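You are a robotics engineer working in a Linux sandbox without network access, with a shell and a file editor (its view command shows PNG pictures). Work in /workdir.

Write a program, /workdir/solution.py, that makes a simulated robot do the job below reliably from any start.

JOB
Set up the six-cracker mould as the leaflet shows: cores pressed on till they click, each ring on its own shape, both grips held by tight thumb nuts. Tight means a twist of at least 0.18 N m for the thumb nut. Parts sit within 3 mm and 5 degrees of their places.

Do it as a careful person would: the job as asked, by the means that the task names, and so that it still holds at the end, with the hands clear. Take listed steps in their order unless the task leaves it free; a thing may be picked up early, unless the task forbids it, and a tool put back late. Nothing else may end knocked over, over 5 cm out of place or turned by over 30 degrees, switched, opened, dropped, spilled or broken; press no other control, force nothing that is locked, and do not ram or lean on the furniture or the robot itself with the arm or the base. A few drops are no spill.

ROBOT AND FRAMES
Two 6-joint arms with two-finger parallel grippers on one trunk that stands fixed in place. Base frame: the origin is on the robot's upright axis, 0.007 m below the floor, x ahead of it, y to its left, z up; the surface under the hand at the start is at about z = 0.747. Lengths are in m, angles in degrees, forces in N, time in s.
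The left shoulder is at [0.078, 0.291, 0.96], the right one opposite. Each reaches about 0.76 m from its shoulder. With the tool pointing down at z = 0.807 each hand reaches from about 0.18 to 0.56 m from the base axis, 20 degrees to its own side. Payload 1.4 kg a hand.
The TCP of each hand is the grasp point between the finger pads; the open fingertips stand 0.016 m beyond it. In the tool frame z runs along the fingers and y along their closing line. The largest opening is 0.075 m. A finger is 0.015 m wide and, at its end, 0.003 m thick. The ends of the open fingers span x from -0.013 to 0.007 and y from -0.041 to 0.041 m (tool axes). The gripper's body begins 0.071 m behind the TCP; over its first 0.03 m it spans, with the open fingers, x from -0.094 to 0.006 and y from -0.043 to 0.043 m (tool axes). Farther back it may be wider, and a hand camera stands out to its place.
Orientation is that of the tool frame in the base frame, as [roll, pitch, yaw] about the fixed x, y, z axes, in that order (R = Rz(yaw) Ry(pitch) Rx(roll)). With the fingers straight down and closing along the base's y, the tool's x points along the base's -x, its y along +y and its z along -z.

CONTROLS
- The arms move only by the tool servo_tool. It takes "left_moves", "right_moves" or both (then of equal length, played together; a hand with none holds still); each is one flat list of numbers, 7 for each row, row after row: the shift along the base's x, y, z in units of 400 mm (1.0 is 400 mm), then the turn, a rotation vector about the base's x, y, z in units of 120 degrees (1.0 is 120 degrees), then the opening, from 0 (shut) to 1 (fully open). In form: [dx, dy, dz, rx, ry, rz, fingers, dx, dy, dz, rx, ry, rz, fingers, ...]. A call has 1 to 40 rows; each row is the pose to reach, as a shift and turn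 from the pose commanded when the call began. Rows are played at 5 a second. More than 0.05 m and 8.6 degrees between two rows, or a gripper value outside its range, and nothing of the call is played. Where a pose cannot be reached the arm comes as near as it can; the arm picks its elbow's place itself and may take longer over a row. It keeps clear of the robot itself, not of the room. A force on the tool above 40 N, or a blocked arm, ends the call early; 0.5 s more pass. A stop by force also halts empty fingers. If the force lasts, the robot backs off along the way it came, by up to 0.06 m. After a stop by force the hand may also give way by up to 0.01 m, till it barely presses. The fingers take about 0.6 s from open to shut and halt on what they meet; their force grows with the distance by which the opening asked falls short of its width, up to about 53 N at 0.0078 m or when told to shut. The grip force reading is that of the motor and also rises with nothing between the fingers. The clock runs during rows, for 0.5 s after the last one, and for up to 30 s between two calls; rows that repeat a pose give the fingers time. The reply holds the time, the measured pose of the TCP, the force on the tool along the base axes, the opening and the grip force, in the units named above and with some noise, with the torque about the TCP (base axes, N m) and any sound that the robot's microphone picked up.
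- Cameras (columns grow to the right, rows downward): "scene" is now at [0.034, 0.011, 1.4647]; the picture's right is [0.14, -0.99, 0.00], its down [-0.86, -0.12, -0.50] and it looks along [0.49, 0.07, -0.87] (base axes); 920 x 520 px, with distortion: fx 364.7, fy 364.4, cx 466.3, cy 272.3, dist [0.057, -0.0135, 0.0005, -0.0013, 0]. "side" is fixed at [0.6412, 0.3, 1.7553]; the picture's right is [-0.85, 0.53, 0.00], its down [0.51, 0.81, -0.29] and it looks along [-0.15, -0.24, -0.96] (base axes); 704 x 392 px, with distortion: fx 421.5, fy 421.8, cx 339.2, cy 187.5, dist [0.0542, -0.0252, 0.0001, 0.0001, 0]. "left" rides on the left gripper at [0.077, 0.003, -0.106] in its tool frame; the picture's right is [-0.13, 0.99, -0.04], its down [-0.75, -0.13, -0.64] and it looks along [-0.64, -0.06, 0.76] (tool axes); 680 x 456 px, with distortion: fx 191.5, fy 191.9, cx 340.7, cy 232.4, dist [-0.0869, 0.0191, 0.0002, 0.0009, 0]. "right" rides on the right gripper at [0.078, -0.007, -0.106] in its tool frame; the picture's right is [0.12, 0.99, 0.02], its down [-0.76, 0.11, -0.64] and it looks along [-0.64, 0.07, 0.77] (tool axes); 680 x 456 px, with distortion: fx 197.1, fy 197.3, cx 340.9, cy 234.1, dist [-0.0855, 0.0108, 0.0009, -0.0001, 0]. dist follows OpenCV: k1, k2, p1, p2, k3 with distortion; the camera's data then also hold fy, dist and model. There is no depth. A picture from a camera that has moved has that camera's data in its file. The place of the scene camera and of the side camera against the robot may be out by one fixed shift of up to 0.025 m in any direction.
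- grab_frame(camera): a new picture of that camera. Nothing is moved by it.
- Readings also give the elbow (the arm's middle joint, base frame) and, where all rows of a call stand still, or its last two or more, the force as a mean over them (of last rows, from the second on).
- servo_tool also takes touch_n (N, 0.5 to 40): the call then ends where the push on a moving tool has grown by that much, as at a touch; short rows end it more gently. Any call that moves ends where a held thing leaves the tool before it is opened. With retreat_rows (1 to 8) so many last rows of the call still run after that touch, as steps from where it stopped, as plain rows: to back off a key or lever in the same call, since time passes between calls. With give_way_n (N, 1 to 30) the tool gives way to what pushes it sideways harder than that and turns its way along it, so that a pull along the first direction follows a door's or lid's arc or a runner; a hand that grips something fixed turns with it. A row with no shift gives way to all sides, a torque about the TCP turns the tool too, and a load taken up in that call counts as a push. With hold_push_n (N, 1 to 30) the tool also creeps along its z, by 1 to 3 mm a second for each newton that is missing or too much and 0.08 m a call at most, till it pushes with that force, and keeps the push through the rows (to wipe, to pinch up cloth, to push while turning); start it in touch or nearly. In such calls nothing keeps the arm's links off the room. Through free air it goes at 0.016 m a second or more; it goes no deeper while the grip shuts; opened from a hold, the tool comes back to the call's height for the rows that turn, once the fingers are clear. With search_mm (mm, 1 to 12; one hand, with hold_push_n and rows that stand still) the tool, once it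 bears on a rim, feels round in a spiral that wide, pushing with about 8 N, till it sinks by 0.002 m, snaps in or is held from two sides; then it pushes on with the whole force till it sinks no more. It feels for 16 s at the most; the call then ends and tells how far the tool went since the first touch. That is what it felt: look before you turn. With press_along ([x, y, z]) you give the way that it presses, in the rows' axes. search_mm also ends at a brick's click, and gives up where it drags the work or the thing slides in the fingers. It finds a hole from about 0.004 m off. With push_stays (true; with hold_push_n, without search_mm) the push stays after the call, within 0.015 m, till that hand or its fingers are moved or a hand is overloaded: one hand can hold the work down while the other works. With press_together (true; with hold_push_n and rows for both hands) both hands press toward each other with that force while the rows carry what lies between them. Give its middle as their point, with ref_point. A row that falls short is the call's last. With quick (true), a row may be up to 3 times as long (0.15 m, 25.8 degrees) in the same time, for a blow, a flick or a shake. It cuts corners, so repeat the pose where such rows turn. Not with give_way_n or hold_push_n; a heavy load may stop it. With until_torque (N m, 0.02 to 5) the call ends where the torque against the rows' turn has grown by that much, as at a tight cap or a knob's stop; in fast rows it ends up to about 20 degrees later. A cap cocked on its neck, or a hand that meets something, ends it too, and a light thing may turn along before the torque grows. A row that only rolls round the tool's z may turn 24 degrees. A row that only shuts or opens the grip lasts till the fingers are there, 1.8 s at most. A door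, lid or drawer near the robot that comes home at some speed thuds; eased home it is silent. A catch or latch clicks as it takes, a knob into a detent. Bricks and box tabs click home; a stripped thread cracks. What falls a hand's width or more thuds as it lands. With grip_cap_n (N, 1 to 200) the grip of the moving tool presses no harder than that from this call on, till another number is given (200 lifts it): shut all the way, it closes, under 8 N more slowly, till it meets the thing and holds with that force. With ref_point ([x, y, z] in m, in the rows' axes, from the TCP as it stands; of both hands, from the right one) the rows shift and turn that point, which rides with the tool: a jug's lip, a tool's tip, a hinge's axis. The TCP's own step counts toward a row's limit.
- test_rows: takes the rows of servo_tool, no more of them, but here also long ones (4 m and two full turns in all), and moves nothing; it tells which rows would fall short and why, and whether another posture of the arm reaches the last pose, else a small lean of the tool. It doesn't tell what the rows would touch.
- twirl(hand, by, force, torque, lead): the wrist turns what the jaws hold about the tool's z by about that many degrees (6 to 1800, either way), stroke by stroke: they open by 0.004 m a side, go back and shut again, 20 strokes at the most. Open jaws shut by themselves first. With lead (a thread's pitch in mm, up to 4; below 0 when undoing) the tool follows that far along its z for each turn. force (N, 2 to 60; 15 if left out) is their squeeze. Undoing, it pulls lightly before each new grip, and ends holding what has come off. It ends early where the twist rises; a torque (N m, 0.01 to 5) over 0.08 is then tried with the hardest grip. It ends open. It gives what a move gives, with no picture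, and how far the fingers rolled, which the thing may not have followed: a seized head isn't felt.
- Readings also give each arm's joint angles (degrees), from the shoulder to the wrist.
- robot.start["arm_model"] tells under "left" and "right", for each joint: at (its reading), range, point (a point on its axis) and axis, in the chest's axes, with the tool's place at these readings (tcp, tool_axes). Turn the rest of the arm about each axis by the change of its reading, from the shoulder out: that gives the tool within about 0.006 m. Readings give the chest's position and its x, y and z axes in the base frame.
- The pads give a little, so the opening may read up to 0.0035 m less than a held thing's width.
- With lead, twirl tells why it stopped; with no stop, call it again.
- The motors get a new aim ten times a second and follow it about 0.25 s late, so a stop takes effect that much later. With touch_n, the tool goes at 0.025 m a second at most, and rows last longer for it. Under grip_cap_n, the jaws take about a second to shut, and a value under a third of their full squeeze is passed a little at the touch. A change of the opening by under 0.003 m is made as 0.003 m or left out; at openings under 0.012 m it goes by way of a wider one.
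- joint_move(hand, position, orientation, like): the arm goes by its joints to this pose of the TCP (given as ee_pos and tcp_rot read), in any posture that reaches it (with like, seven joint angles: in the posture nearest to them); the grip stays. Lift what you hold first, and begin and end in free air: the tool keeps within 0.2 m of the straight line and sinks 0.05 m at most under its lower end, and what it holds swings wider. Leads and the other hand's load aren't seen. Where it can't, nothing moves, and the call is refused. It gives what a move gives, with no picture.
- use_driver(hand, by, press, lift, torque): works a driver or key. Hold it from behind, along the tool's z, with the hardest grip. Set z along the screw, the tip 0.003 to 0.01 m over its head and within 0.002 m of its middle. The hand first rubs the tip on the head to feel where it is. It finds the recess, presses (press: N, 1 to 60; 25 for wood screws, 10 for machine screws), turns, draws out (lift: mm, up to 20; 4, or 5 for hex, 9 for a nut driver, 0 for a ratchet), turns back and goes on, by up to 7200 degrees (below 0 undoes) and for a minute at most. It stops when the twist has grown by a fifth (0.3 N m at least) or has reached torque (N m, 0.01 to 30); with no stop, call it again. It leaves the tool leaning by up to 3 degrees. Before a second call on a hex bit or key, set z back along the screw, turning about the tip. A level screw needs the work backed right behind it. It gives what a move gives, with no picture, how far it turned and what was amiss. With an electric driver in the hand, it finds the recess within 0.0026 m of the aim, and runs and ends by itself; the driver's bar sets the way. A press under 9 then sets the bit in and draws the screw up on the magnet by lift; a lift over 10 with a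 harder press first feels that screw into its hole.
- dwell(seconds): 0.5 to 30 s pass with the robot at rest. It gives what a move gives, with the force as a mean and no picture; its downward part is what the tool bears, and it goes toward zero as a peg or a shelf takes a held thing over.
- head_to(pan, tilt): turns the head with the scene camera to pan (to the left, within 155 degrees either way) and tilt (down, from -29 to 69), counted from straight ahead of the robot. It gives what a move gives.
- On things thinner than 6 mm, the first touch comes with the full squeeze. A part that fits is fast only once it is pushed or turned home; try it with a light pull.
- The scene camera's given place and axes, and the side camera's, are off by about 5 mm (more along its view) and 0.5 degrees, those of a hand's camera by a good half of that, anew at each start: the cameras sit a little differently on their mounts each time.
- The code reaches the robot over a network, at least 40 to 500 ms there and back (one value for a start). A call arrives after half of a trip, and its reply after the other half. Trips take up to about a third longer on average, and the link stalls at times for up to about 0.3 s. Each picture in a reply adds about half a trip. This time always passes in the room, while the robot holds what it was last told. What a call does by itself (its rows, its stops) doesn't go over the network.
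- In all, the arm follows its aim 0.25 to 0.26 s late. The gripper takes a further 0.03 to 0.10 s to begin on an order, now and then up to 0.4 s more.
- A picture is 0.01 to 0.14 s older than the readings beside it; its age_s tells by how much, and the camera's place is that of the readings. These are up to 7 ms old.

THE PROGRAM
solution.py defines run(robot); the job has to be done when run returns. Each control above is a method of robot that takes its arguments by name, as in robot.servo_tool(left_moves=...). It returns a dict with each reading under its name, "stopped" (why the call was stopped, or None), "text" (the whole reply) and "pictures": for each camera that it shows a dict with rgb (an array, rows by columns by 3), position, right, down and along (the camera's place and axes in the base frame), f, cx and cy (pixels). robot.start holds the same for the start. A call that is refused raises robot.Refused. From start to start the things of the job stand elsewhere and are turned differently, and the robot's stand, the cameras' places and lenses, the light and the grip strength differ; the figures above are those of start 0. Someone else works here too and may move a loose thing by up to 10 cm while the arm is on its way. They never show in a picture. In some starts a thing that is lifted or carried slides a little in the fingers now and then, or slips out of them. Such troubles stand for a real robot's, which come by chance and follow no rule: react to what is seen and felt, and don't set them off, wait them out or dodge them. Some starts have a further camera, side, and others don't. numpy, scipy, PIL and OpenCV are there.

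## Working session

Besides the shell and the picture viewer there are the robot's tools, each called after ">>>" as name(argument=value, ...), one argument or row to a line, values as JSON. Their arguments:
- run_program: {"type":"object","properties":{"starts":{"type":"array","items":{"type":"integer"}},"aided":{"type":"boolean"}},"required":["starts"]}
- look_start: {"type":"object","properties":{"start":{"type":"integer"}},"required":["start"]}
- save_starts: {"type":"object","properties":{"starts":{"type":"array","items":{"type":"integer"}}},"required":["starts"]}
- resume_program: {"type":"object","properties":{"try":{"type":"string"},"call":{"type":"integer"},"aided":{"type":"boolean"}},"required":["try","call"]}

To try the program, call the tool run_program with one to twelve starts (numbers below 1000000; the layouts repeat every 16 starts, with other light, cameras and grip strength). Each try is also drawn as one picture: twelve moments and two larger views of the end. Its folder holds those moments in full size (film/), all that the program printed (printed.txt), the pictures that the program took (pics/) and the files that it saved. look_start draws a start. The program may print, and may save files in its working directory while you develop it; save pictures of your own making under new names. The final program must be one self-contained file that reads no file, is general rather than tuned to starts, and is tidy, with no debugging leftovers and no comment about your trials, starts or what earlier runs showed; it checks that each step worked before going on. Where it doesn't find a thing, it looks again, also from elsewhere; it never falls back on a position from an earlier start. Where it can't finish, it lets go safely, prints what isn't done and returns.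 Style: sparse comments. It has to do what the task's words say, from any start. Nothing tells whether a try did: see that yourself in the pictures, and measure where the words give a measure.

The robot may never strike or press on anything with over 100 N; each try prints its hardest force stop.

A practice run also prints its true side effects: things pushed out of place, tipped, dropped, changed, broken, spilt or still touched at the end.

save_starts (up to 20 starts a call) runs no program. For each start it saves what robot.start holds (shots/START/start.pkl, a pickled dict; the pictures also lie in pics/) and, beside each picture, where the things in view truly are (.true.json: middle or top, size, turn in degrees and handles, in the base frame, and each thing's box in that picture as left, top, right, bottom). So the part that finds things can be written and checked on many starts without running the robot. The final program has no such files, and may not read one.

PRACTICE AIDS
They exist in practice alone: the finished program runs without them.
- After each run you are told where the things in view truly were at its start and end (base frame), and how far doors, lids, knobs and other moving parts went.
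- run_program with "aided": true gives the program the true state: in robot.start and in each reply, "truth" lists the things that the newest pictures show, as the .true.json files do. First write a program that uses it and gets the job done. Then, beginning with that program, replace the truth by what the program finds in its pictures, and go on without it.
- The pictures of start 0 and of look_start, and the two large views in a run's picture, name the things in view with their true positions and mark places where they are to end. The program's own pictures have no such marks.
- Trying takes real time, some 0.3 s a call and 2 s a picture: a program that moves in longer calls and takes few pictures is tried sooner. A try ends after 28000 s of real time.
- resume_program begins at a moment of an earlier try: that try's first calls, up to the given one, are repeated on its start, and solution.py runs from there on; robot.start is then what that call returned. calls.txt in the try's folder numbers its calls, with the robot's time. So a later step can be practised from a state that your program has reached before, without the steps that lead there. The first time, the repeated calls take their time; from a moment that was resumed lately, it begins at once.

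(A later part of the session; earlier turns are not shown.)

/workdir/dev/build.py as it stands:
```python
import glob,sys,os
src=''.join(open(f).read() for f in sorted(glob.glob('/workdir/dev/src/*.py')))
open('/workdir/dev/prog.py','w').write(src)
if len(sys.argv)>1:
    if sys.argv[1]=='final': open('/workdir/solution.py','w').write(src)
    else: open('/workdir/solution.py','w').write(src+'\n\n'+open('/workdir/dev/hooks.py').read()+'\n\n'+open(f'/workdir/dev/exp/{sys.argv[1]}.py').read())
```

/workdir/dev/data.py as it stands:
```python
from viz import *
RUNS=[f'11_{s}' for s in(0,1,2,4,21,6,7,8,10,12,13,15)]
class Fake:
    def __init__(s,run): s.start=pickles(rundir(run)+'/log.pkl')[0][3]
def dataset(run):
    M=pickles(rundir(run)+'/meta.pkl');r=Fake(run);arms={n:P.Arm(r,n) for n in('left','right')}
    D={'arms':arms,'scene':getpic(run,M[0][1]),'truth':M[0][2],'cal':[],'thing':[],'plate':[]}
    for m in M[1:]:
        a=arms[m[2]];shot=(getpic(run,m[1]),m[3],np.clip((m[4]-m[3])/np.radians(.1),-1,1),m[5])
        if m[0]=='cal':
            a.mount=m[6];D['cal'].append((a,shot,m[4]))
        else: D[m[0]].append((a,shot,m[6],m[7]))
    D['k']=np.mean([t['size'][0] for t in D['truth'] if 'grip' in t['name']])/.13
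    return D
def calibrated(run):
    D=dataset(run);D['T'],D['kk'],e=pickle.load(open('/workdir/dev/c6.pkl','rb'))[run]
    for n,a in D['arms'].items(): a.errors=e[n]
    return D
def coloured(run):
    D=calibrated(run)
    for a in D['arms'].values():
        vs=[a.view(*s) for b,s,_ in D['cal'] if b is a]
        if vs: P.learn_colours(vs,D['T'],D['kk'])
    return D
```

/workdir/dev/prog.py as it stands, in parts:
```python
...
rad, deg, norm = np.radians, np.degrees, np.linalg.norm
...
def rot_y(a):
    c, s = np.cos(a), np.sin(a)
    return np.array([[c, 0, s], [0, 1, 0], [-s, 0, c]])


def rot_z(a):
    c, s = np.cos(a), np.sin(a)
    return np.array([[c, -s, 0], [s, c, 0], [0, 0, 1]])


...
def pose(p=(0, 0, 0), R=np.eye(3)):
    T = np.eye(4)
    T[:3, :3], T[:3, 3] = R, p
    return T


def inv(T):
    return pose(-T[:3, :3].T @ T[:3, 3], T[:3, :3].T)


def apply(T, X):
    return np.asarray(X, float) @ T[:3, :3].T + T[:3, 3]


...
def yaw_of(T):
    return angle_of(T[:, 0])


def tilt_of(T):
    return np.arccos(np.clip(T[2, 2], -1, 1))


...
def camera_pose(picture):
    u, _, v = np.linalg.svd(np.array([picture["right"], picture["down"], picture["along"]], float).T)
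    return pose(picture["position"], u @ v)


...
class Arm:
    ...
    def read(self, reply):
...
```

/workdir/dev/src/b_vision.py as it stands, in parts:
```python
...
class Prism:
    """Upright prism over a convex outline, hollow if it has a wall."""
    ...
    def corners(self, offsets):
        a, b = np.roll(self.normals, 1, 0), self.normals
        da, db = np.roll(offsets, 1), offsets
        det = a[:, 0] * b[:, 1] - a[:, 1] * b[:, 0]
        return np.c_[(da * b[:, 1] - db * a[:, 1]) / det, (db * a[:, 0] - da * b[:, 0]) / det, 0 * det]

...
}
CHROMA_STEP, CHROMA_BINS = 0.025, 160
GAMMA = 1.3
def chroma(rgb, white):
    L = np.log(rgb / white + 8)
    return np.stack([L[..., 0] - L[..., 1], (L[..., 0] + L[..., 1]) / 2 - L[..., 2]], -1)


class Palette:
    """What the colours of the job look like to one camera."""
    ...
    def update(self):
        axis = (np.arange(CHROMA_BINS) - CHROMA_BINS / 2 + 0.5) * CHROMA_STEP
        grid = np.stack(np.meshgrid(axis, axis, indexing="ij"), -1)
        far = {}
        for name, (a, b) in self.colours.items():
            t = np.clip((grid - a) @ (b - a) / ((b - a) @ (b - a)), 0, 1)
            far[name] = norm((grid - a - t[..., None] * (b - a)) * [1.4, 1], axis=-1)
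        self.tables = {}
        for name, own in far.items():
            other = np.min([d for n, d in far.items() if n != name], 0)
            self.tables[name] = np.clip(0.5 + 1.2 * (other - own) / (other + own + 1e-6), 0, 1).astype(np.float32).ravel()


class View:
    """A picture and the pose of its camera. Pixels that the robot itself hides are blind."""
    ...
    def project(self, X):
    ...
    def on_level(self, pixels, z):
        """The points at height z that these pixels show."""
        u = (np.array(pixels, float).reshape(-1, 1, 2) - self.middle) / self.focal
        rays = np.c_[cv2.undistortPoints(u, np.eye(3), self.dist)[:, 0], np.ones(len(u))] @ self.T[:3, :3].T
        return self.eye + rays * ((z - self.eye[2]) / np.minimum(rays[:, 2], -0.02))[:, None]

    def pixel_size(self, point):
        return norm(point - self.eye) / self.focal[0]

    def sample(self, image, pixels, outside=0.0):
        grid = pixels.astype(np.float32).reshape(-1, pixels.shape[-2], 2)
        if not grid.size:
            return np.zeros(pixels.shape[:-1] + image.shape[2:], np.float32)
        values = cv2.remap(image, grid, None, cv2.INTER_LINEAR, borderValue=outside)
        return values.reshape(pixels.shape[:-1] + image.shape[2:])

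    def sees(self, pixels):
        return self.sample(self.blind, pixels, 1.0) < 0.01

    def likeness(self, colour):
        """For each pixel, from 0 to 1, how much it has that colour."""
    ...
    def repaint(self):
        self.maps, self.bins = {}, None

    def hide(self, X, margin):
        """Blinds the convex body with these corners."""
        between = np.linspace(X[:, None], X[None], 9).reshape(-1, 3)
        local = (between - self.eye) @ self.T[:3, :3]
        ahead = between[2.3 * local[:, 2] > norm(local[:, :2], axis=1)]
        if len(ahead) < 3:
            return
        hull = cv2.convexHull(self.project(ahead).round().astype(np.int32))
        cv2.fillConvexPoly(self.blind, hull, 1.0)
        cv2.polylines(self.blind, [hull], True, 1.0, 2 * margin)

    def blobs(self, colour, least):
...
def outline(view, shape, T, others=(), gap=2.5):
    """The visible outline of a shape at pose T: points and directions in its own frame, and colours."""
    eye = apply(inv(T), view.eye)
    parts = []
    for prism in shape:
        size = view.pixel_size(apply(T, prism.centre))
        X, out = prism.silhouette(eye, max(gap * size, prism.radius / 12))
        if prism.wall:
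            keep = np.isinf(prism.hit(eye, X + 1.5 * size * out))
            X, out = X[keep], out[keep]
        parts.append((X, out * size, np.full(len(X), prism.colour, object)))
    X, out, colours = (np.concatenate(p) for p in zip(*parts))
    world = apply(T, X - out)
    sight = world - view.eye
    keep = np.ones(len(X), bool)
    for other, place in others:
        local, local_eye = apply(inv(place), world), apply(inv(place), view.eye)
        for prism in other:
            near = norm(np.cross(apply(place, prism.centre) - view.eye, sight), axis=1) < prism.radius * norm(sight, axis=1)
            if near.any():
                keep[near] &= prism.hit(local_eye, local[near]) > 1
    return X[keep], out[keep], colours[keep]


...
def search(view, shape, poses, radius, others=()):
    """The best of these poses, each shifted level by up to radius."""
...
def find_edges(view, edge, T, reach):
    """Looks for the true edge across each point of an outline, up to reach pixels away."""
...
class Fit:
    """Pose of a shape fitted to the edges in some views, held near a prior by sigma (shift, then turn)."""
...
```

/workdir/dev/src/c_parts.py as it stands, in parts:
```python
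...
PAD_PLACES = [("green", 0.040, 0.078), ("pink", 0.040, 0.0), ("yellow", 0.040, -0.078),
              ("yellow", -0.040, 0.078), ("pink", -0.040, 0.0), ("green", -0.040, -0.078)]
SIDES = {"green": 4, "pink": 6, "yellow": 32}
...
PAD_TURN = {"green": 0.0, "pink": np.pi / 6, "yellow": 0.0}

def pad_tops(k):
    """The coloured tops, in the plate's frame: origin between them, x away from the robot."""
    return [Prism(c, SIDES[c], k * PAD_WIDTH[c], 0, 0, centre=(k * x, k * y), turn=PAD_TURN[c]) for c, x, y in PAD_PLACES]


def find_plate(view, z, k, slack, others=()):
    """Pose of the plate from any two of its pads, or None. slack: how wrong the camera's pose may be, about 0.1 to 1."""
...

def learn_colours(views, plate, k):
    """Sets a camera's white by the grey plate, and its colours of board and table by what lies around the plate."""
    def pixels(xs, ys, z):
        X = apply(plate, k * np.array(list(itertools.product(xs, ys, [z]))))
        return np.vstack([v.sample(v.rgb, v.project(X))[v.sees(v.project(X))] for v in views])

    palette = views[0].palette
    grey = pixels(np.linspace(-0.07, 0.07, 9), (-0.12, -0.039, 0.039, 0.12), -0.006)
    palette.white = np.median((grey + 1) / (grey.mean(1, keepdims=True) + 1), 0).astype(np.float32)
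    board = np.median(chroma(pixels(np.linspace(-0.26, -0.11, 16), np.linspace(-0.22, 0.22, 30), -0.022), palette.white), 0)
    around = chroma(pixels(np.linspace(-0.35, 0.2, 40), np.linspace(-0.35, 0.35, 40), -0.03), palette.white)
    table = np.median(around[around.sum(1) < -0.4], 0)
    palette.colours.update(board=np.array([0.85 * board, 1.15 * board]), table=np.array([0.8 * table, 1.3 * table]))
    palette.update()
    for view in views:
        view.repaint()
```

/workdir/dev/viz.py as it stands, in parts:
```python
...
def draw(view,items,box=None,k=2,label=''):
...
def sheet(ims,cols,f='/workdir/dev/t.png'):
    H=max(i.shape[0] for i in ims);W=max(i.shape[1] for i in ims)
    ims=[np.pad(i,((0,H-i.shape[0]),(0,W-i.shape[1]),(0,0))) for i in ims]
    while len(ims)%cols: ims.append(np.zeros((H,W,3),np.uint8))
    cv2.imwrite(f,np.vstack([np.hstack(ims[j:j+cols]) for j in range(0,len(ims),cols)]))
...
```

View /workdir/dev/t.png

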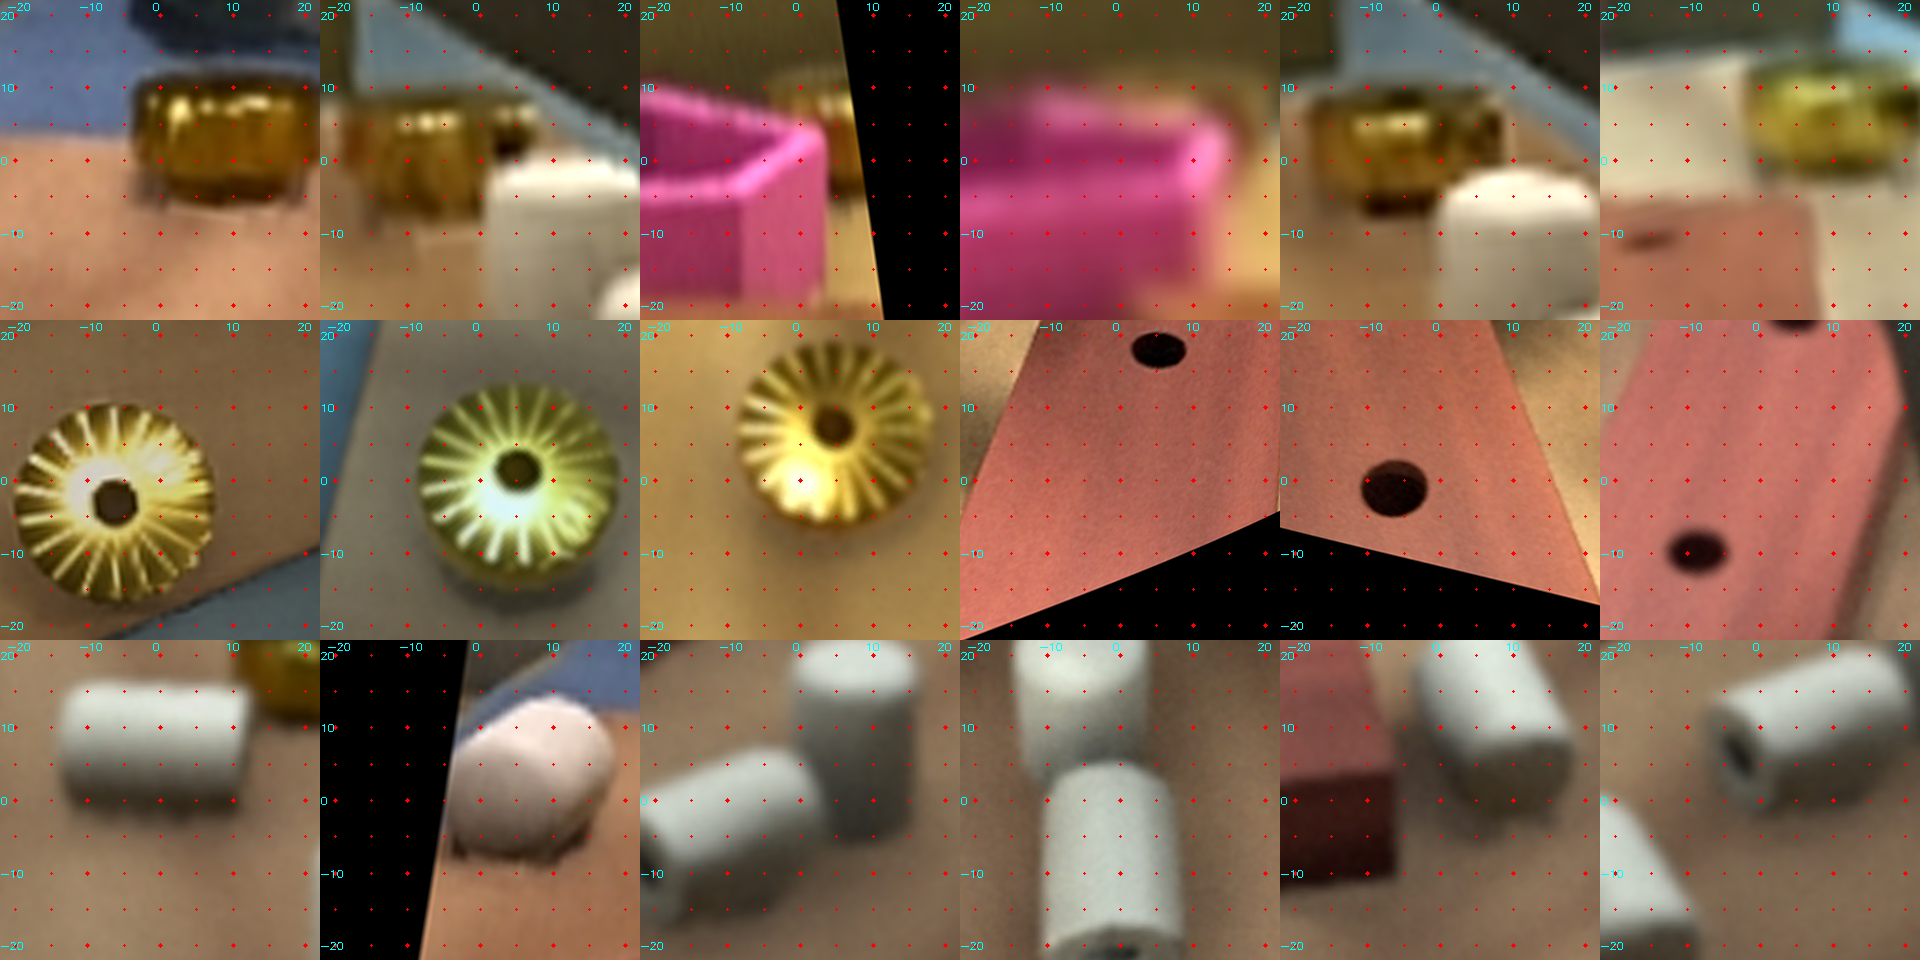

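```bash
cd /workdir
python3 - <<'E'
s=open('dev/src/c_parts.py').read()
s=s[:s.index("\n\ndef learn_colours")]
s=s.replace('''

def pad_tops(k):''','''RING_WIDTH = {"green": 0.052, "pink": 0.054, "yellow": 0.0566}
PLATE_TOP, PLATE_FOOT, PIN_TOP, STUD_TOP, STUD_Y = -0.006, -0.022, 0.010, 0.023, 0.146
BOARD_THICKNESS = 0.009
COUNTS = {"grip": 2, "green": 2, "pink": 2, "yellow": 2, "nut": 2, "core": 6}


def part_shape(kind, k):
    """A loose part about its middle, as it stands in the mould. A core's hole is at its lower end."""
    if kind == "core":
        return [Prism("white", 24, k * 0.018, k * -0.013, k * 0.013)]
    if kind == "nut":
        return [Prism("yellow", 24, k * 0.026, k * -0.004, k * 0.0055)]
    if kind == "grip":
        return [Prism("brown", 4, k * 0.130, k * -0.010, k * 0.010, length=k * 0.036)]
    return [Prism(kind, SIDES[kind], k * RING_WIDTH[kind], k * -0.010, k * 0.010, k * 0.0027, turn=PAD_TURN[kind])]


def plate_shape(k):
    return [Prism("white", 4, k * 0.17, k * PLATE_FOOT, k * PLATE_TOP, length=k * 0.32)]


def pad_tops(k):''',1)
open('dev/src/c_parts.py','w').write(s)
s=open('dev/src/b_vision.py').read()
s=s.replace('''    def hide(self, X, margin):
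        """Blinds the convex body with these corners."""
''','''    def mask(self, X, margin):
        """The pixels that a convex body ahead of the camera covers."""
        hull = cv2.convexHull(self.project(X).round().astype(np.int32))
        image = cv2.fillConvexPoly(np.zeros(self.blind.shape, np.uint8), hull, 1)
        return cv2.polylines(image, [hull], True, 1, 2 * margin) > 0

    def cover(self, X, margin):
        """The same for a body that may reach behind the camera."""
''').replace('''        if len(ahead) < 3:
            return
        hull = cv2.convexHull(self.project(ahead).round().astype(np.int32))
        cv2.fillConvexPoly(self.blind, hull, 1.0)
        cv2.polylines(self.blind, [hull], True, 1.0, 2 * margin)
''','''        return self.mask(ahead, margin) if len(ahead) >= 3 else np.zeros(self.blind.shape, bool)

    def hide(self, X, margin):
        self.blind[self.cover(X, margin)] = 1
''')
s=s.replace('''            other = np.min([d for n, d in far.items() if n != name], 0)''','''            other = np.min([d * (1 if n in GROUNDS else 2) for n, d in far.items() if n != name], 0)''')
s=s.replace('CHROMA_STEP, CHROMA_BINS','GROUNDS = ("white", "board", "table")\nCHROMA_STEP, CHROMA_BINS',1)
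open('dev/src/b_vision.py','w').write(s)
E
cat > dev/src/f_bench.py <<'E'


# ---------------------------------------------------------------- what lies where

class Part:
    def __init__(self, kind, k, T):
        self.kind, self.shape, self.T, self.seat = kind, part_shape(kind, k), T, None
        self.body = self.shape[0]
        self.half_height = k * 0.0075 if kind == "nut" else self.body.high
        self.half_width = self.body.offsets.min()

    @property
    def middle(self):
        return self.T[:3, 3]

    @property
    def lying(self):
        return self.kind == "core" and abs(self.T[2, 2]) < 0.7

    @property
    def points(self):
        return apply(self.T, self.body.points)


class Bench:
    """The plate, the board under it and the loose parts, as last seen."""

    def __init__(self, plate, k):
        self.plate, self.k, self.parts = plate, k, []
        self.board, self.board_half = plate @ pose(k * np.array([-0.1, 0, PLATE_FOOT])), k * np.array([0.185, 0.275])

    def inset(self, X):
        """How far inside the board's edge these points are."""
        return (self.board_half - abs(apply(inv(self.board), X)[..., :2])).min(-1)

    def level(self, X):
        return self.board[2, 3] - self.k * BOARD_THICKNESS * (self.inset(X) < 0)

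    def board_corners(self, margin=0.0):
        return apply(self.board, [(*(self.board_half + margin) * s, 0) for s in ((1, 1), (-1, 1), (-1, -1), (1, -1))])

    def solids(self, but=None):
        return [(plate_shape(self.k), self.plate)] + [(p.shape, p.T) for p in self.parts if p is not but]

    def learn_colours(self, views):
        """Sets a camera's white by the grey plate, and its other colours by the things found so far."""
        def pixels(X):
            return np.vstack([v.sample(v.rgb, v.project(X))[v.sees(v.project(X))] for v in views])

        def field(xs, ys, z):
            return pixels(apply(self.plate, self.k * np.array(list(itertools.product(xs, ys, [z])))))

        def hue(rgb):
            return np.median(chroma(rgb, palette.white), 0)

        palette = views[0].palette
        grey = field(np.linspace(-0.07, 0.07, 9), (-0.12, -0.039, 0.039, 0.12), PLATE_TOP)
        palette.white = np.median((grey + 1) / (grey.mean(1, keepdims=True) + 1), 0).astype(np.float32)
        board = hue(field(np.linspace(-0.26, -0.11, 16), np.linspace(-0.22, 0.22, 30), PLATE_FOOT))
        around = field(np.linspace(-0.35, 0.2, 40), np.linspace(-0.35, 0.35, 40), PLATE_FOOT)
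        table = hue(around[chroma(around, palette.white).sum(1) < -0.35])
        palette.colours.update(board=np.array([0.85 * board, 1.15 * board]), table=np.array([0.8 * table, 1.3 * table]),
                               brown=board + [(0.28, -0.05), (0.6, 0.1)])
        for colour in ("brown", *SIDES):
            rgb = [np.zeros((0, 3))]
            for view, part in itertools.product(views, [p for p in self.parts if p.body.colour == colour]):
                X, out, _ = outline(view, part.shape, part.T, self.solids(part))
                at = view.project(apply(part.T, X - 0.004 * out / norm(out, axis=1, keepdims=True)))
                rgb.append(view.sample(view.rgb, at)[view.sees(at)])
            rgb = np.vstack(rgb)
            if len(rgb) > 30:
                ends = palette.colours[colour]
                purity = chroma(rgb, palette.white) @ (ends[0] - board)
                own = hue(rgb[purity > np.percentile(purity, 30)])
                pads = [field((x - 0.012, x + 0.012), (y - 0.012, y + 0.012), 0) for c, x, y in PAD_PLACES if c == colour]
                palette.colours[colour] = np.array([own, hue(np.vstack(pads)) if pads else 1.3 * own])
        palette.update()
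        for view in views:
            view.repaint()

    def find_board(self, view):
        """Fits the board's rectangle to where it borders on the table."""
        view.maps["wood"] = 1 - view.likeness("table") - view.likeness("white") / 2
        T, half = self.board, self.board_half

        def shape():
            return [Prism("wood", 4, 2 * half[0], -self.k * BOARD_THICKNESS, 0, length=2 * half[1])]

        T = search(view, shape(), [T @ pose(R=rot_z(a)) for a in rad(np.arange(-12, 13, 2))], 0.06, self.solids())[0][1]
        for reach in (10, 6, 3, 2):
            X, at, across = find_edges(view, outline(view, shape(), T, self.solids()), T, reach)

            def misses(d):
                moved = apply(T @ pose([*d[:2], 0], rot_z(d[2])), X * [*(1 + d[3:] / half), 1])
                return np.r_[((view.project(moved) - at) * across).sum(1), d / 0.03]

            d = least_squares(misses, np.zeros(5), loss="soft_l1", f_scale=0.3).x
            T, half = T @ pose([*d[:2], 0], rot_z(d[2])), half + d[3:]
        self.board, self.board_half = T, half

    def rest_poses(self, view, part, pixel):
        """The ways a part can lie so that its middle shows at this pixel."""
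        period, step = {"grip": (180, 5), "green": (90, 10), "pink": (60, 10)}.get(part.kind, (1, 1))
        ways = [(rot_z(a), part.half_height) for a in rad(np.arange(0, period, step))]
        if part.kind == "core":
            ways += [(rot_z(a) @ rot_y(np.pi / 2), part.half_width) for a in rad(np.arange(0, 180, 15))]
        level = self.level(view.on_level(pixel, self.board[2, 3] + 0.005)[0])
        return [pose(view.on_level(pixel, level + height)[0], R) for R, height in ways]

    def match(self, view, part, pixel, radius):
        """The best fit of a part near this pixel."""
        others = self.solids(part)
        found = search(view, part.shape, self.rest_poses(view, part, pixel), radius, others)
        fits = []
        for upright in (True, False):
            for score, T in [f for f in found if (f[1][2, 2] > 0.5) == upright][:1]:
                if score < 0.2:
                    continue
                height = part.half_height if upright else part.half_width
                for _ in range(2):
                    T = pose(view.on_level(view.project(T[:3, 3]), self.level(T[:3, 3]) + height)[0], T[:3, :3])
                inset = self.inset(apply(T, part.body.points))
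                astride = inset.max() > -0.003 and self.inset(T[:3, 3]) < (0.018 if part.kind in SIDES else 0.005)
                sigma = [0.01, 0.01, 0.004, 0.2, 0.2, 0.5] if astride else [0.01, 0.01, 0.0004, 0.003, 0.003, 0.5]
                fits.append(Fit([view], part.shape, T, sigma, others, (4, 3, 2) if view.pixel_size(T[:3, 3]) < 0.0015 else (2, 2)))
        return max(fits, key=lambda f: f.merit, default=None)

    def detect(self, view, kind, margin):
        """Fits of this kind of part to all that the known things leave unexplained, the best first."""
        part, fits = Part(kind, self.k, None), []
        free = view.cover(self.board_corners(margin), 0) & (view.blind == 0) & (view.likeness(part.body.colour) > 0.5)
        for shape, T in self.solids():
            free &= ~view.mask(apply(T, shape[0].points), 1)
        for _ in range(3):
            known = len(fits)
            core = free.astype(np.uint8)
            if not part.body.wall:
                core = cv2.morphologyEx(core, cv2.MORPH_OPEN, np.ones((3, 3), np.uint8))
            for left, top, width, height, area in cv2.connectedComponentsWithStats(core)[2][1:]:
                pixel = (left + (width - 1) / 2, top + (height - 1) / 2)
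                size = view.pixel_size(view.on_level(pixel, self.board[2, 3])[0])
                if area * size ** 2 < 0.25 * part.body.radius * part.half_width:
                    continue
                fit = self.match(view, part, pixel, min(abs(size * max(width, height) / 2 - part.body.radius) + 0.008, 0.07))
                if fit and fit.merit > 0.3 and all(norm(fit.T[:3, 3] - T[:3, 3]) > 1.6 * part.half_width
                                                   for T in [f.T for f in fits] + [p.T for p in self.parts]):
                    fits.append(fit)
                    free &= ~view.mask(apply(fit.T, part.body.points), 1)
                else:
                    free[top:top + height, left:left + width] &= width * height > 2500
            if len(fits) == known:
                break
        return sorted(fits, key=lambda f: -f.merit)

    def survey(self, view, margin=0.07):
        """Finds all the parts that are not yet in the mould."""
        self.parts = [p for p in self.parts if p.seat is not None]
        for kind, count in COUNTS.items():
            wanted = count - sum(p.kind == kind for p in self.parts)
            for fit in self.detect(view, kind, margin)[:wanted] if wanted else []:
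                self.parts.append(Part(kind, self.k, fit.T))
                self.parts[-1].merit = fit.merit
E
python3 - <<'E'
s=open('/workdir/dev/src/b_vision.py').read()
s+="        self.merit = (self.score + self.share / max(self.seen, 0.5)) / 2\n"
s=s.replace("prism.radius / 12))","min(prism.radius / 12, 0.006)))")
open('/workdir/dev/src/b_vision.py','w').write(s)
E
python3 dev/build.py
cat >> dev/data.py <<'E'
def surveyed(run):
    D=calibrated(run);k=D['kk'];v=P.View(D['scene'],P.camera_pose(D['scene']),P.Palette())
    f=P.find_plate(v,.775,k,.15);f=P.Fit([v],P.pad_tops(k),P.pose(f.T[:3,3],P.rot_z(P.yaw_of(f.T))),[.03]*3+[1e-4,1e-4,.1],reaches=(2,2))
    v.T=D['T']@P.inv(f.T)@v.T;B=P.Bench(D['T'],k);B.learn_colours([v]);B.find_board(v);B.survey(v);B.learn_colours([v]);B.find_board(v);B.survey(v)
    D['B'],D['v']=B,v
    return D
KIND={'mould core':'core','thumb nut':'nut','wooden grip':'grip','round ring':'yellow','square ring':'green','six-sided ring':'pink'}
def gauge(B,truth):
    A=[];C=[]
    for t in truth:
        c=[p for p in B.parts if p.kind==KIND[t['name']]]
        if c:
            p=min(c,key=lambda p:np.linalg.norm(p.middle-t['centre']))
            if np.linalg.norm(p.middle-t['centre'])<.025: A.append(t['centre']);C.append(p.middle)
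    A=np.array(A);C=np.array(C);a=(A-A.mean(0))@[1,1j,0];c=(C-C.mean(0))@[1,1j,0];R=P.rot_z(np.angle((c*a.conj()).sum()))
    return P.pose(C.mean(0)-R@A.mean(0),R)
E
cat > dev/s5.py <<'E'
from data import *
import time,sys
ims=[]
for run in RUNS:
    t0=time.time();D=surveyed(run);B,v=D['B'],D['v'];G=gauge(B,D['truth']);errs=[]
    for t in D['truth']:
        g=P.apply(G,t['centre']);p=min([p for p in B.parts if p.kind==KIND[t['name']]],key=lambda p:np.linalg.norm(p.middle-g),default=None)
        e=np.linalg.norm(p.middle-g) if p else 1;errs.append(e)
        if e>.005 or p.merit<.55 or p.lying!=(t['tilt']>60): print('   ',t['name'],t['centre'],t['tilt'],p and ((p.middle-g)*1e3).round(1),p and round(p.merit,2),p and p.lying)
    rel=P.inv(B.board)@B.plate
    print(run,len(B.parts),'med %.1f'%(np.median(errs)*1e3),'half',B.board_half/B.k,'plate',rel[:2,3],np.degrees(P.yaw_of(rel)).round(1),round(time.time()-t0,1))
    ims.append(draw(v,[(p.shape,p.T) for p in B.parts]+[([P.Prism('board',4,2*B.board_half[0],0,0,length=2*B.board_half[1])],B.board,(0,0,255))],around(v,B.board[:3,3],165,110),2,run))
sheet(ims,3)
E
python3 dev/s5.py
```

```text
    round ring [0.702, 0.274, 0.761] 11 [ 6.   4.2 -4.8] 0.76 False
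    mould core [0.316, -0.01, 0.764] 90 [-0.6 -0.6  3.7] 0.77 False
    mould core [0.319, -0.083, 0.764] 90 [-0.   0.1  3.7] 0.78 False
    thumb nut [0.322, 0.266, 0.754] 0 [ 0.3 -3.3 -0.3] 0.36 False
11_0 16 med 1.5 half [0.1714 0.2975] plate [0.0713 0.0001] -0.0 1.8
    thumb nut [0.519, -0.226, 0.75] 0 [ 1.  -2.7  0.5] 0.49 False
11_1 16 med 1.3 half [0.1932 0.2912] plate [ 0.0803 -0.    ] -0.0 1.9
    square ring [0.206, 0.571, 0.756] 0 [ 2.4  4.7 -8.9] 0.65 False
    mould core [0.204, 0.385, 0.755] 90 [ 41.6 -41.2   4.5] 0.73 False
    mould core [0.247, 0.347, 0.755] 90 [-1.8 -3.6  4.5] 0.73 False
    thumb nut [0.167, 0.471, 0.753] 0 [ 299.1 -375.3    0.7] 0.79 False
11_2 16 med 1.6 half [0.1739 0.28  ] plate [0.0795 0.0236] -0.1 2.5
    round ring [0.439, -0.221, 0.764] 16 [ 1.8 -4.8 -5.4] 0.76 False
    square ring [0.589, -0.201, 0.765] 14 [ 4.2 -5.3 -5.8] 0.94 False
    mould core [0.323, -0.055, 0.765] 90 [-1.6 -0.   5. ] 0.88 False
11_4 16 med 1.8 half [0.1685 0.2802] plate [0.0728 0.0013] 0.2 1.5
11_21 16 med 0.8 half [0.1807 0.2778] plate [0.0786 0.0005] 0.0 2.3
    round ring [0.696, 0.31, 0.76] 0 [ 4.   4.9 -6.4] 0.77 False
    square ring [0.463, 0.271, 0.76] 0 [ 3.1  2.9 -5.7] 0.9 False
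    round ring [0.583, 0.294, 0.76] 0 [ 2.3  4.6 -7.1] 0.81 False
    mould core [0.385, 0.132, 0.759] 90 [-5.  -3.4  6. ] 0.95 False
    mould core [0.428, -0.01, 0.763] 0 [ 17.2 -51.7   2. ] 0.55 False
    thumb nut [0.378, 0.283, 0.758] 0 [ 2.5  3.  -7. ] 0.7 False
11_6 16 med 3.1 half [0.1833 0.28  ] plate [0.0772 0.0348] 0.1 1.7
11_7 16 med 1.4 half [0.1725 0.2923] plate [ 0.0764 -0.0004] 0.0 1.5
    square ring [0.581, 0.121, 0.763] 0 [ 6.2  3.5 -7.9] 0.9 False
11_8 16 med 1.4 half [0.1709 0.2759] plate [0.0719 0.0334] 0.1 1.4
    round ring [0.771, 0.159, 0.762] 0 [ 8.5  5.3 -6.6] 0.84 False
    wooden grip [0.51, 0.021, 0.762] 0 [-2.   0.5  1.3] 0.53 False
    wooden grip [0.502, -0.17, 0.762] 0 [-1.7 -0.   1.3] 0.52 False
    mould core [0.449, -0.097, 0.765] 0 [ 5.  -9.3 -2.7] 0.53 True
    thumb nut [0.435, 0.22, 0.76] 0 [ 1.6  3.4 -7.8] 0.68 False
11_10 16 med 2.4 half [0.1837 0.2809] plate [0.0762 0.0177] 0.1 2.0
    square ring [0.569, 0.152, 0.756] 0 [ 8.4  0.5 -7.8] 0.67 False
    wooden grip [0.469, -0.183, 0.756] 0 [-0.1  0.2  0.1] 0.48 False
    mould core [0.396, -0.221, 0.755] 90 [-2.4  0.6  4. ] 0.87 False
11_12 16 med 1.5 half [0.1755 0.2793] plate [0.0719 0.0199] -0.0 1.4
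    round ring [0.697, -0.03, 0.762] 11 [-3.1 -1.1  3. ] 0.49 False
    thumb nut [0.374, -0.044, 0.763] 0 [-0.  -0.1 -0.6] 0.49 False
11_13 16 med 1.1 half [0.1844 0.27  ] plate [ 0.0453 -0.    ] 0.1 1.7
    round ring [0.635, 0.226, 0.767] 0 [ 5.3  4.3 -8. ] 0.85 False
    six-sided ring [0.768, 0.289, 0.767] 0 [ 9.2  5.5 -7.6] 0.88 False
    square ring [0.522, 0.235, 0.767] 0 [ 3.7  3.1 -6.7] 0.93 False
    mould core [0.455, -0.076, 0.766] 90 [-1.   0.   5.5] 0.69 False
    thumb nut [0.442, 0.251, 0.764] 0 [ 2.6  2.1 -7.1] 0.7 False
11_15 16 med 3.1 half [0.1842 0.2668] plate [0.0831 0.0485] -0.8 2.2
```

View /workdir/dev/t.png

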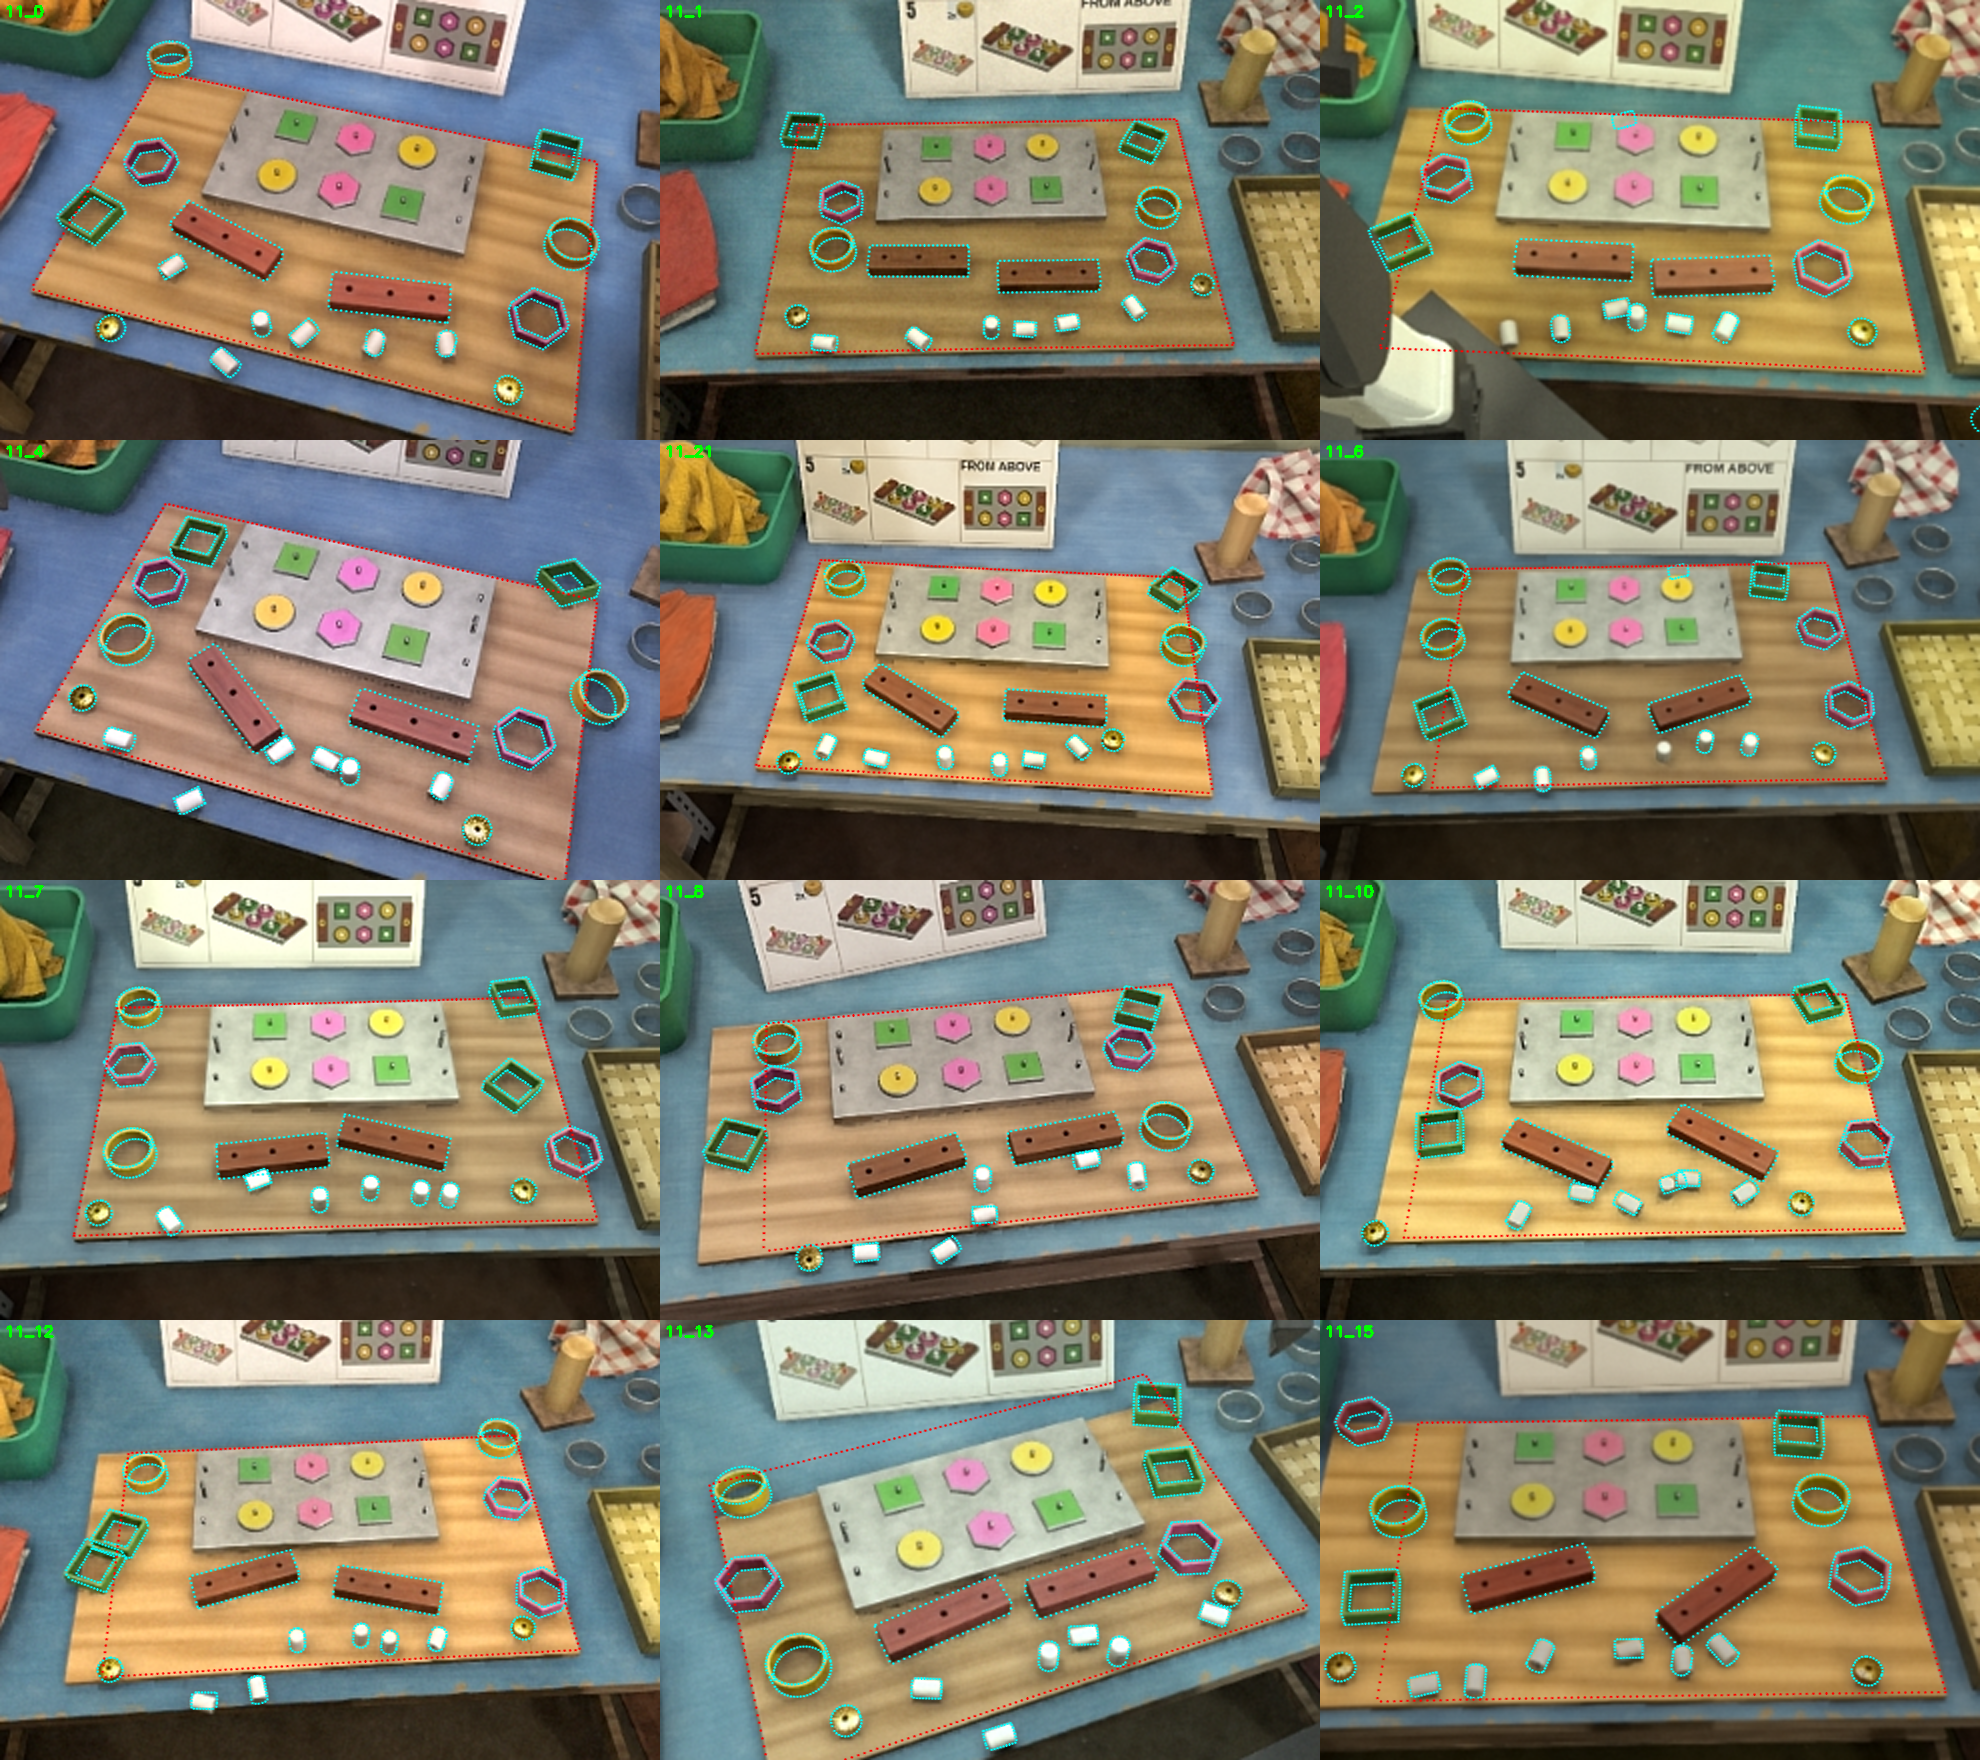

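```bash
cd /workdir && python3 - <<'E'
s=open('dev/src/f_bench.py').read()
i=s.index("    def find_board");j=s.index("    def rest_poses")
s=s[:i]+'''    def find_board(self, view):
        """Fits the board's rectangle to where it borders on the table."""
        view.maps["wood"] = 1 - view.likeness("table")
        bounds = []
        for axis, sign, start, span in ((0, 1, 0.05, (-0.24, 0.24)), (0, -1, 0.18, (-0.24, 0.24)),
                                        (1, 1, 0.2, (-0.22, 0.06)), (1, -1, 0.2, (-0.22, 0.06))):
            steps = sign * np.arange(start, start + 0.22, 0.002)
            grid = np.full((len(steps), 50, 3), self.k * PLATE_FOOT)
            grid[..., axis], grid[..., 1 - axis] = steps[:, None], np.linspace(*span, 50)
            at = view.project(apply(self.plate, grid))
            table = (view.sample(view.likeness("table"), at) * view.sees(at)).sum(1) / (view.sees(at).sum(1) + 1)
            bounds.append(steps[np.argmax(table > 0.5 * table.max())])
        bounds = np.reshape(bounds, (2, 2))
        T, half = self.plate @ pose([*bounds.mean(1), self.k * PLATE_FOOT]), (bounds[:, 0] - bounds[:, 1]) / 2
        for reach in (6, 3, 2):
            shape = [Prism("wood", 4, 2 * half[0], -self.k * BOARD_THICKNESS, 0, length=2 * half[1])]
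            X, at, across = find_edges(view, outline(view, shape, T, self.solids()), T, reach)

            def misses(d):
                moved = apply(T @ pose([*d[:2], 0], rot_z(d[2])), X * [*(1 + d[3:] / half), 1])
                return np.r_[((view.project(moved) - at) * across).sum(1), d / 0.03]

            d = least_squares(misses, np.zeros(5), loss="soft_l1", f_scale=0.3).x
            T, half = T @ pose([*d[:2], 0], rot_z(d[2])), half + d[3:]
        self.board, self.board_half = T, half

'''+s[j:]
s=s.replace('''                if fit and fit.merit > 0.3 and all(''','''                if fit and fit.merit > 0.3 and not self.over_plate(fit.T[:3, 3]) and all(''')
s=s.replace('''    def level(self, X):''','''    def over_plate(self, X, margin=0.0):
        return (abs(apply(inv(self.plate), X)[..., :2]) < self.k * np.array([0.085, 0.16]) + margin).all(-1)

    def level(self, X):''')
s=s.replace("0.25 * part.body.radius * part.half_width","0.2 * part.body.radius * part.half_width")
open('dev/src/f_bench.py','w').write(s)
E
python3 dev/build.py; python3 dev/s5.py
cat > dev/s6.py <<'E'
from data import *
import time,sys,collections
ims=[];E=collections.defaultdict(list)
for run in RUNS:
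    D=surveyed(run);B=D['B']
    for a in D['arms'].values():
        vs=[a.view(*s) for b,s,_ in D['cal'] if b is a]
        if vs: B.learn_colours(vs)
    R=[]
    for a,shot,t,tr in D['thing']:
        G=gauge(B,D['truth']);g=P.apply(G,t['centre']);p=min([p for p in B.parts if p.kind==KIND[t['name']]],key=lambda p:np.linalg.norm(p.middle-g))
        if np.linalg.norm(p.middle-g)>.02: continue
        t=min([x for x in tr if x['name']==t['name']],key=lambda x:np.linalg.norm(np.array(x['centre'])-t['centre']),default=t)
        v=a.view(*shot);f=B.match(v,p,v.project(p.middle),.012)
        if f and f.merit>.4: p.T=f.T
        R.append((v,p,f,t))
    G=gauge(B,D['truth'])
    for v,p,f,t in R:
        e=(f.T[:3,3]-P.apply(G,t['centre']))*1e3 if f else np.ones(3)*99;tl=np.degrees(P.tilt_of(f.T)) if f else 0
        bad=not f or f.merit<.6 or np.linalg.norm(e)>3.5 or abs(tl-t['tilt'])>6
        if not bad: E[p.kind].append(np.r_[e,f.merit])
        if bad or t['tilt'] not in(0,90):
            ims.append(draw(v,[(p.shape,f.T)] if f else [],around(v,p.middle,55),2,'%s m%.2f t%d/%d'%(run[3:],f.merit if f else 0,tl,t['tilt'])));cv2.putText(ims[-1],str(e.round(0)),(4,212),0,.5,(0,255,0),1)
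for k in E: print(k,len(E[k]),np.mean(E[k],0).round(2),np.std(E[k],0).round(2))
print(len(ims));sheet(ims[:54],9)
E
python3 dev/s6.py
```

```text
    round ring [0.702, 0.274, 0.761] 11 [ 6.   4.2 -4.8] 0.76 False
    mould core [0.316, -0.01, 0.764] 90 [-0.6 -0.6  3.7] 0.77 False
    mould core [0.319, -0.083, 0.764] 90 [-0.   0.1  3.7] 0.78 False
    thumb nut [0.322, 0.266, 0.754] 0 [ 0.3 -3.3 -0.3] 0.36 False
11_0 16 med 1.5 half [0.1714 0.2975] plate [0.0713 0.0001] -0.0 1.5
    thumb nut [0.519, -0.226, 0.75] 0 [ 1.  -2.7  0.5] 0.49 False
11_1 16 med 1.3 half [0.1932 0.2912] plate [ 0.0803 -0.    ] -0.0 1.7
    square ring [0.206, 0.571, 0.756] 0 [ 0.9 -0.8 -0.3] 0.55 False
    mould core [0.204, 0.385, 0.755] 90 [ 41.9 -40.2   3.8] 0.73 False
    mould core [0.247, 0.347, 0.755] 90 [-1.6 -2.8  3.8] 0.73 False
    thumb nut [0.167, 0.471, 0.753] 0 [ 299.7 -374.2    0. ] 0.79 False
11_2 16 med 1.4 half [0.1738 0.3016] plate [0.0797 0.0007] -0.2 2.3
    round ring [0.439, -0.221, 0.764] 16 [ 1.8 -4.8 -5.4] 0.76 False
    square ring [0.589, -0.201, 0.765] 14 [ 4.2 -5.3 -5.8] 0.94 False
    mould core [0.323, -0.055, 0.765] 90 [-1.6 -0.   5. ] 0.88 False
11_4 16 med 1.8 half [0.1685 0.2802] plate [0.0728 0.0013] 0.2 1.2
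11_21 16 med 0.8 half [0.1807 0.2778] plate [0.0786 0.0005] 0.0 2.1
    mould core [0.385, 0.132, 0.759] 90 [-3.  -1.6  3.7] 0.95 False
    mould core [0.428, -0.01, 0.763] 0 [ 18.3 -50.2  -0.3] 0.55 False
11_6 16 med 1.0 half [0.1835 0.3162] plate [ 0.0769 -0.0003] 0.1 1.8
11_7 16 med 1.4 half [0.1725 0.2923] plate [ 0.0763 -0.0004] 0.0 1.4
11_8 16 med 1.2 half [0.1709 0.3105] plate [ 0.0719 -0.0002] 0.1 1.4
    wooden grip [0.51, 0.021, 0.762] 0 [-0.7  1.   0.2] 0.53 False
    wooden grip [0.502, -0.17, 0.762] 0 [-1.2  0.4  0.2] 0.52 False
    mould core [0.449, -0.097, 0.765] 0 [ 5.7 -8.6 -3.7] 0.53 True
11_10 16 med 1.8 half [0.1837 0.2993] plate [ 0.0762 -0.0002] 0.0 1.8
    wooden grip [0.469, -0.183, 0.756] 0 [ 0.1  0.3 -0.4] 0.48 False
    mould core [0.396, -0.221, 0.755] 90 [-2.3  0.9  3.5] 0.87 False
11_12 16 med 1.3 half [0.1756 0.3002] plate [ 0.0718 -0.0001] -0.0 1.3
    round ring [0.697, -0.03, 0.762] 11 [ 5.4 -0.2 -5.8] 0.93 False
    thumb nut [0.374, -0.044, 0.763] 0 [-1.3 -0.4 -0.1] 0.49 False
11_13 16 med 1.4 half [0.1594 0.27  ] plate [ 0.0714 -0.0001] 0.0 1.6
    mould core [0.455, -0.076, 0.766] 90 [-0.3  1.   3.7] 0.69 False
11_15 16 med 1.3 half [0.1842 0.3148] plate [0.083  0.0002] -0.8 2.6
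core 76 [-0.54 -0.12  0.08  0.77] [1.23 1.41 0.55 0.09]
grip 18 [-0.57  0.4  -0.04  0.81] [0.98 1.14 0.27 0.07]
pink 15 [-0.07 -0.62 -0.25  0.76] [0.81 1.54 0.25 0.06]
green 7 [ 0.19  1.22 -0.21  0.74] [1.27 1.46 0.28 0.06]
nut 16 [0.82 0.2  0.18 0.81] [0.9  1.69 0.54 0.1 ]
yellow 7 [ 0.3   1.07 -0.08  0.68] [1.15 1.28 0.31 0.05]
100
```

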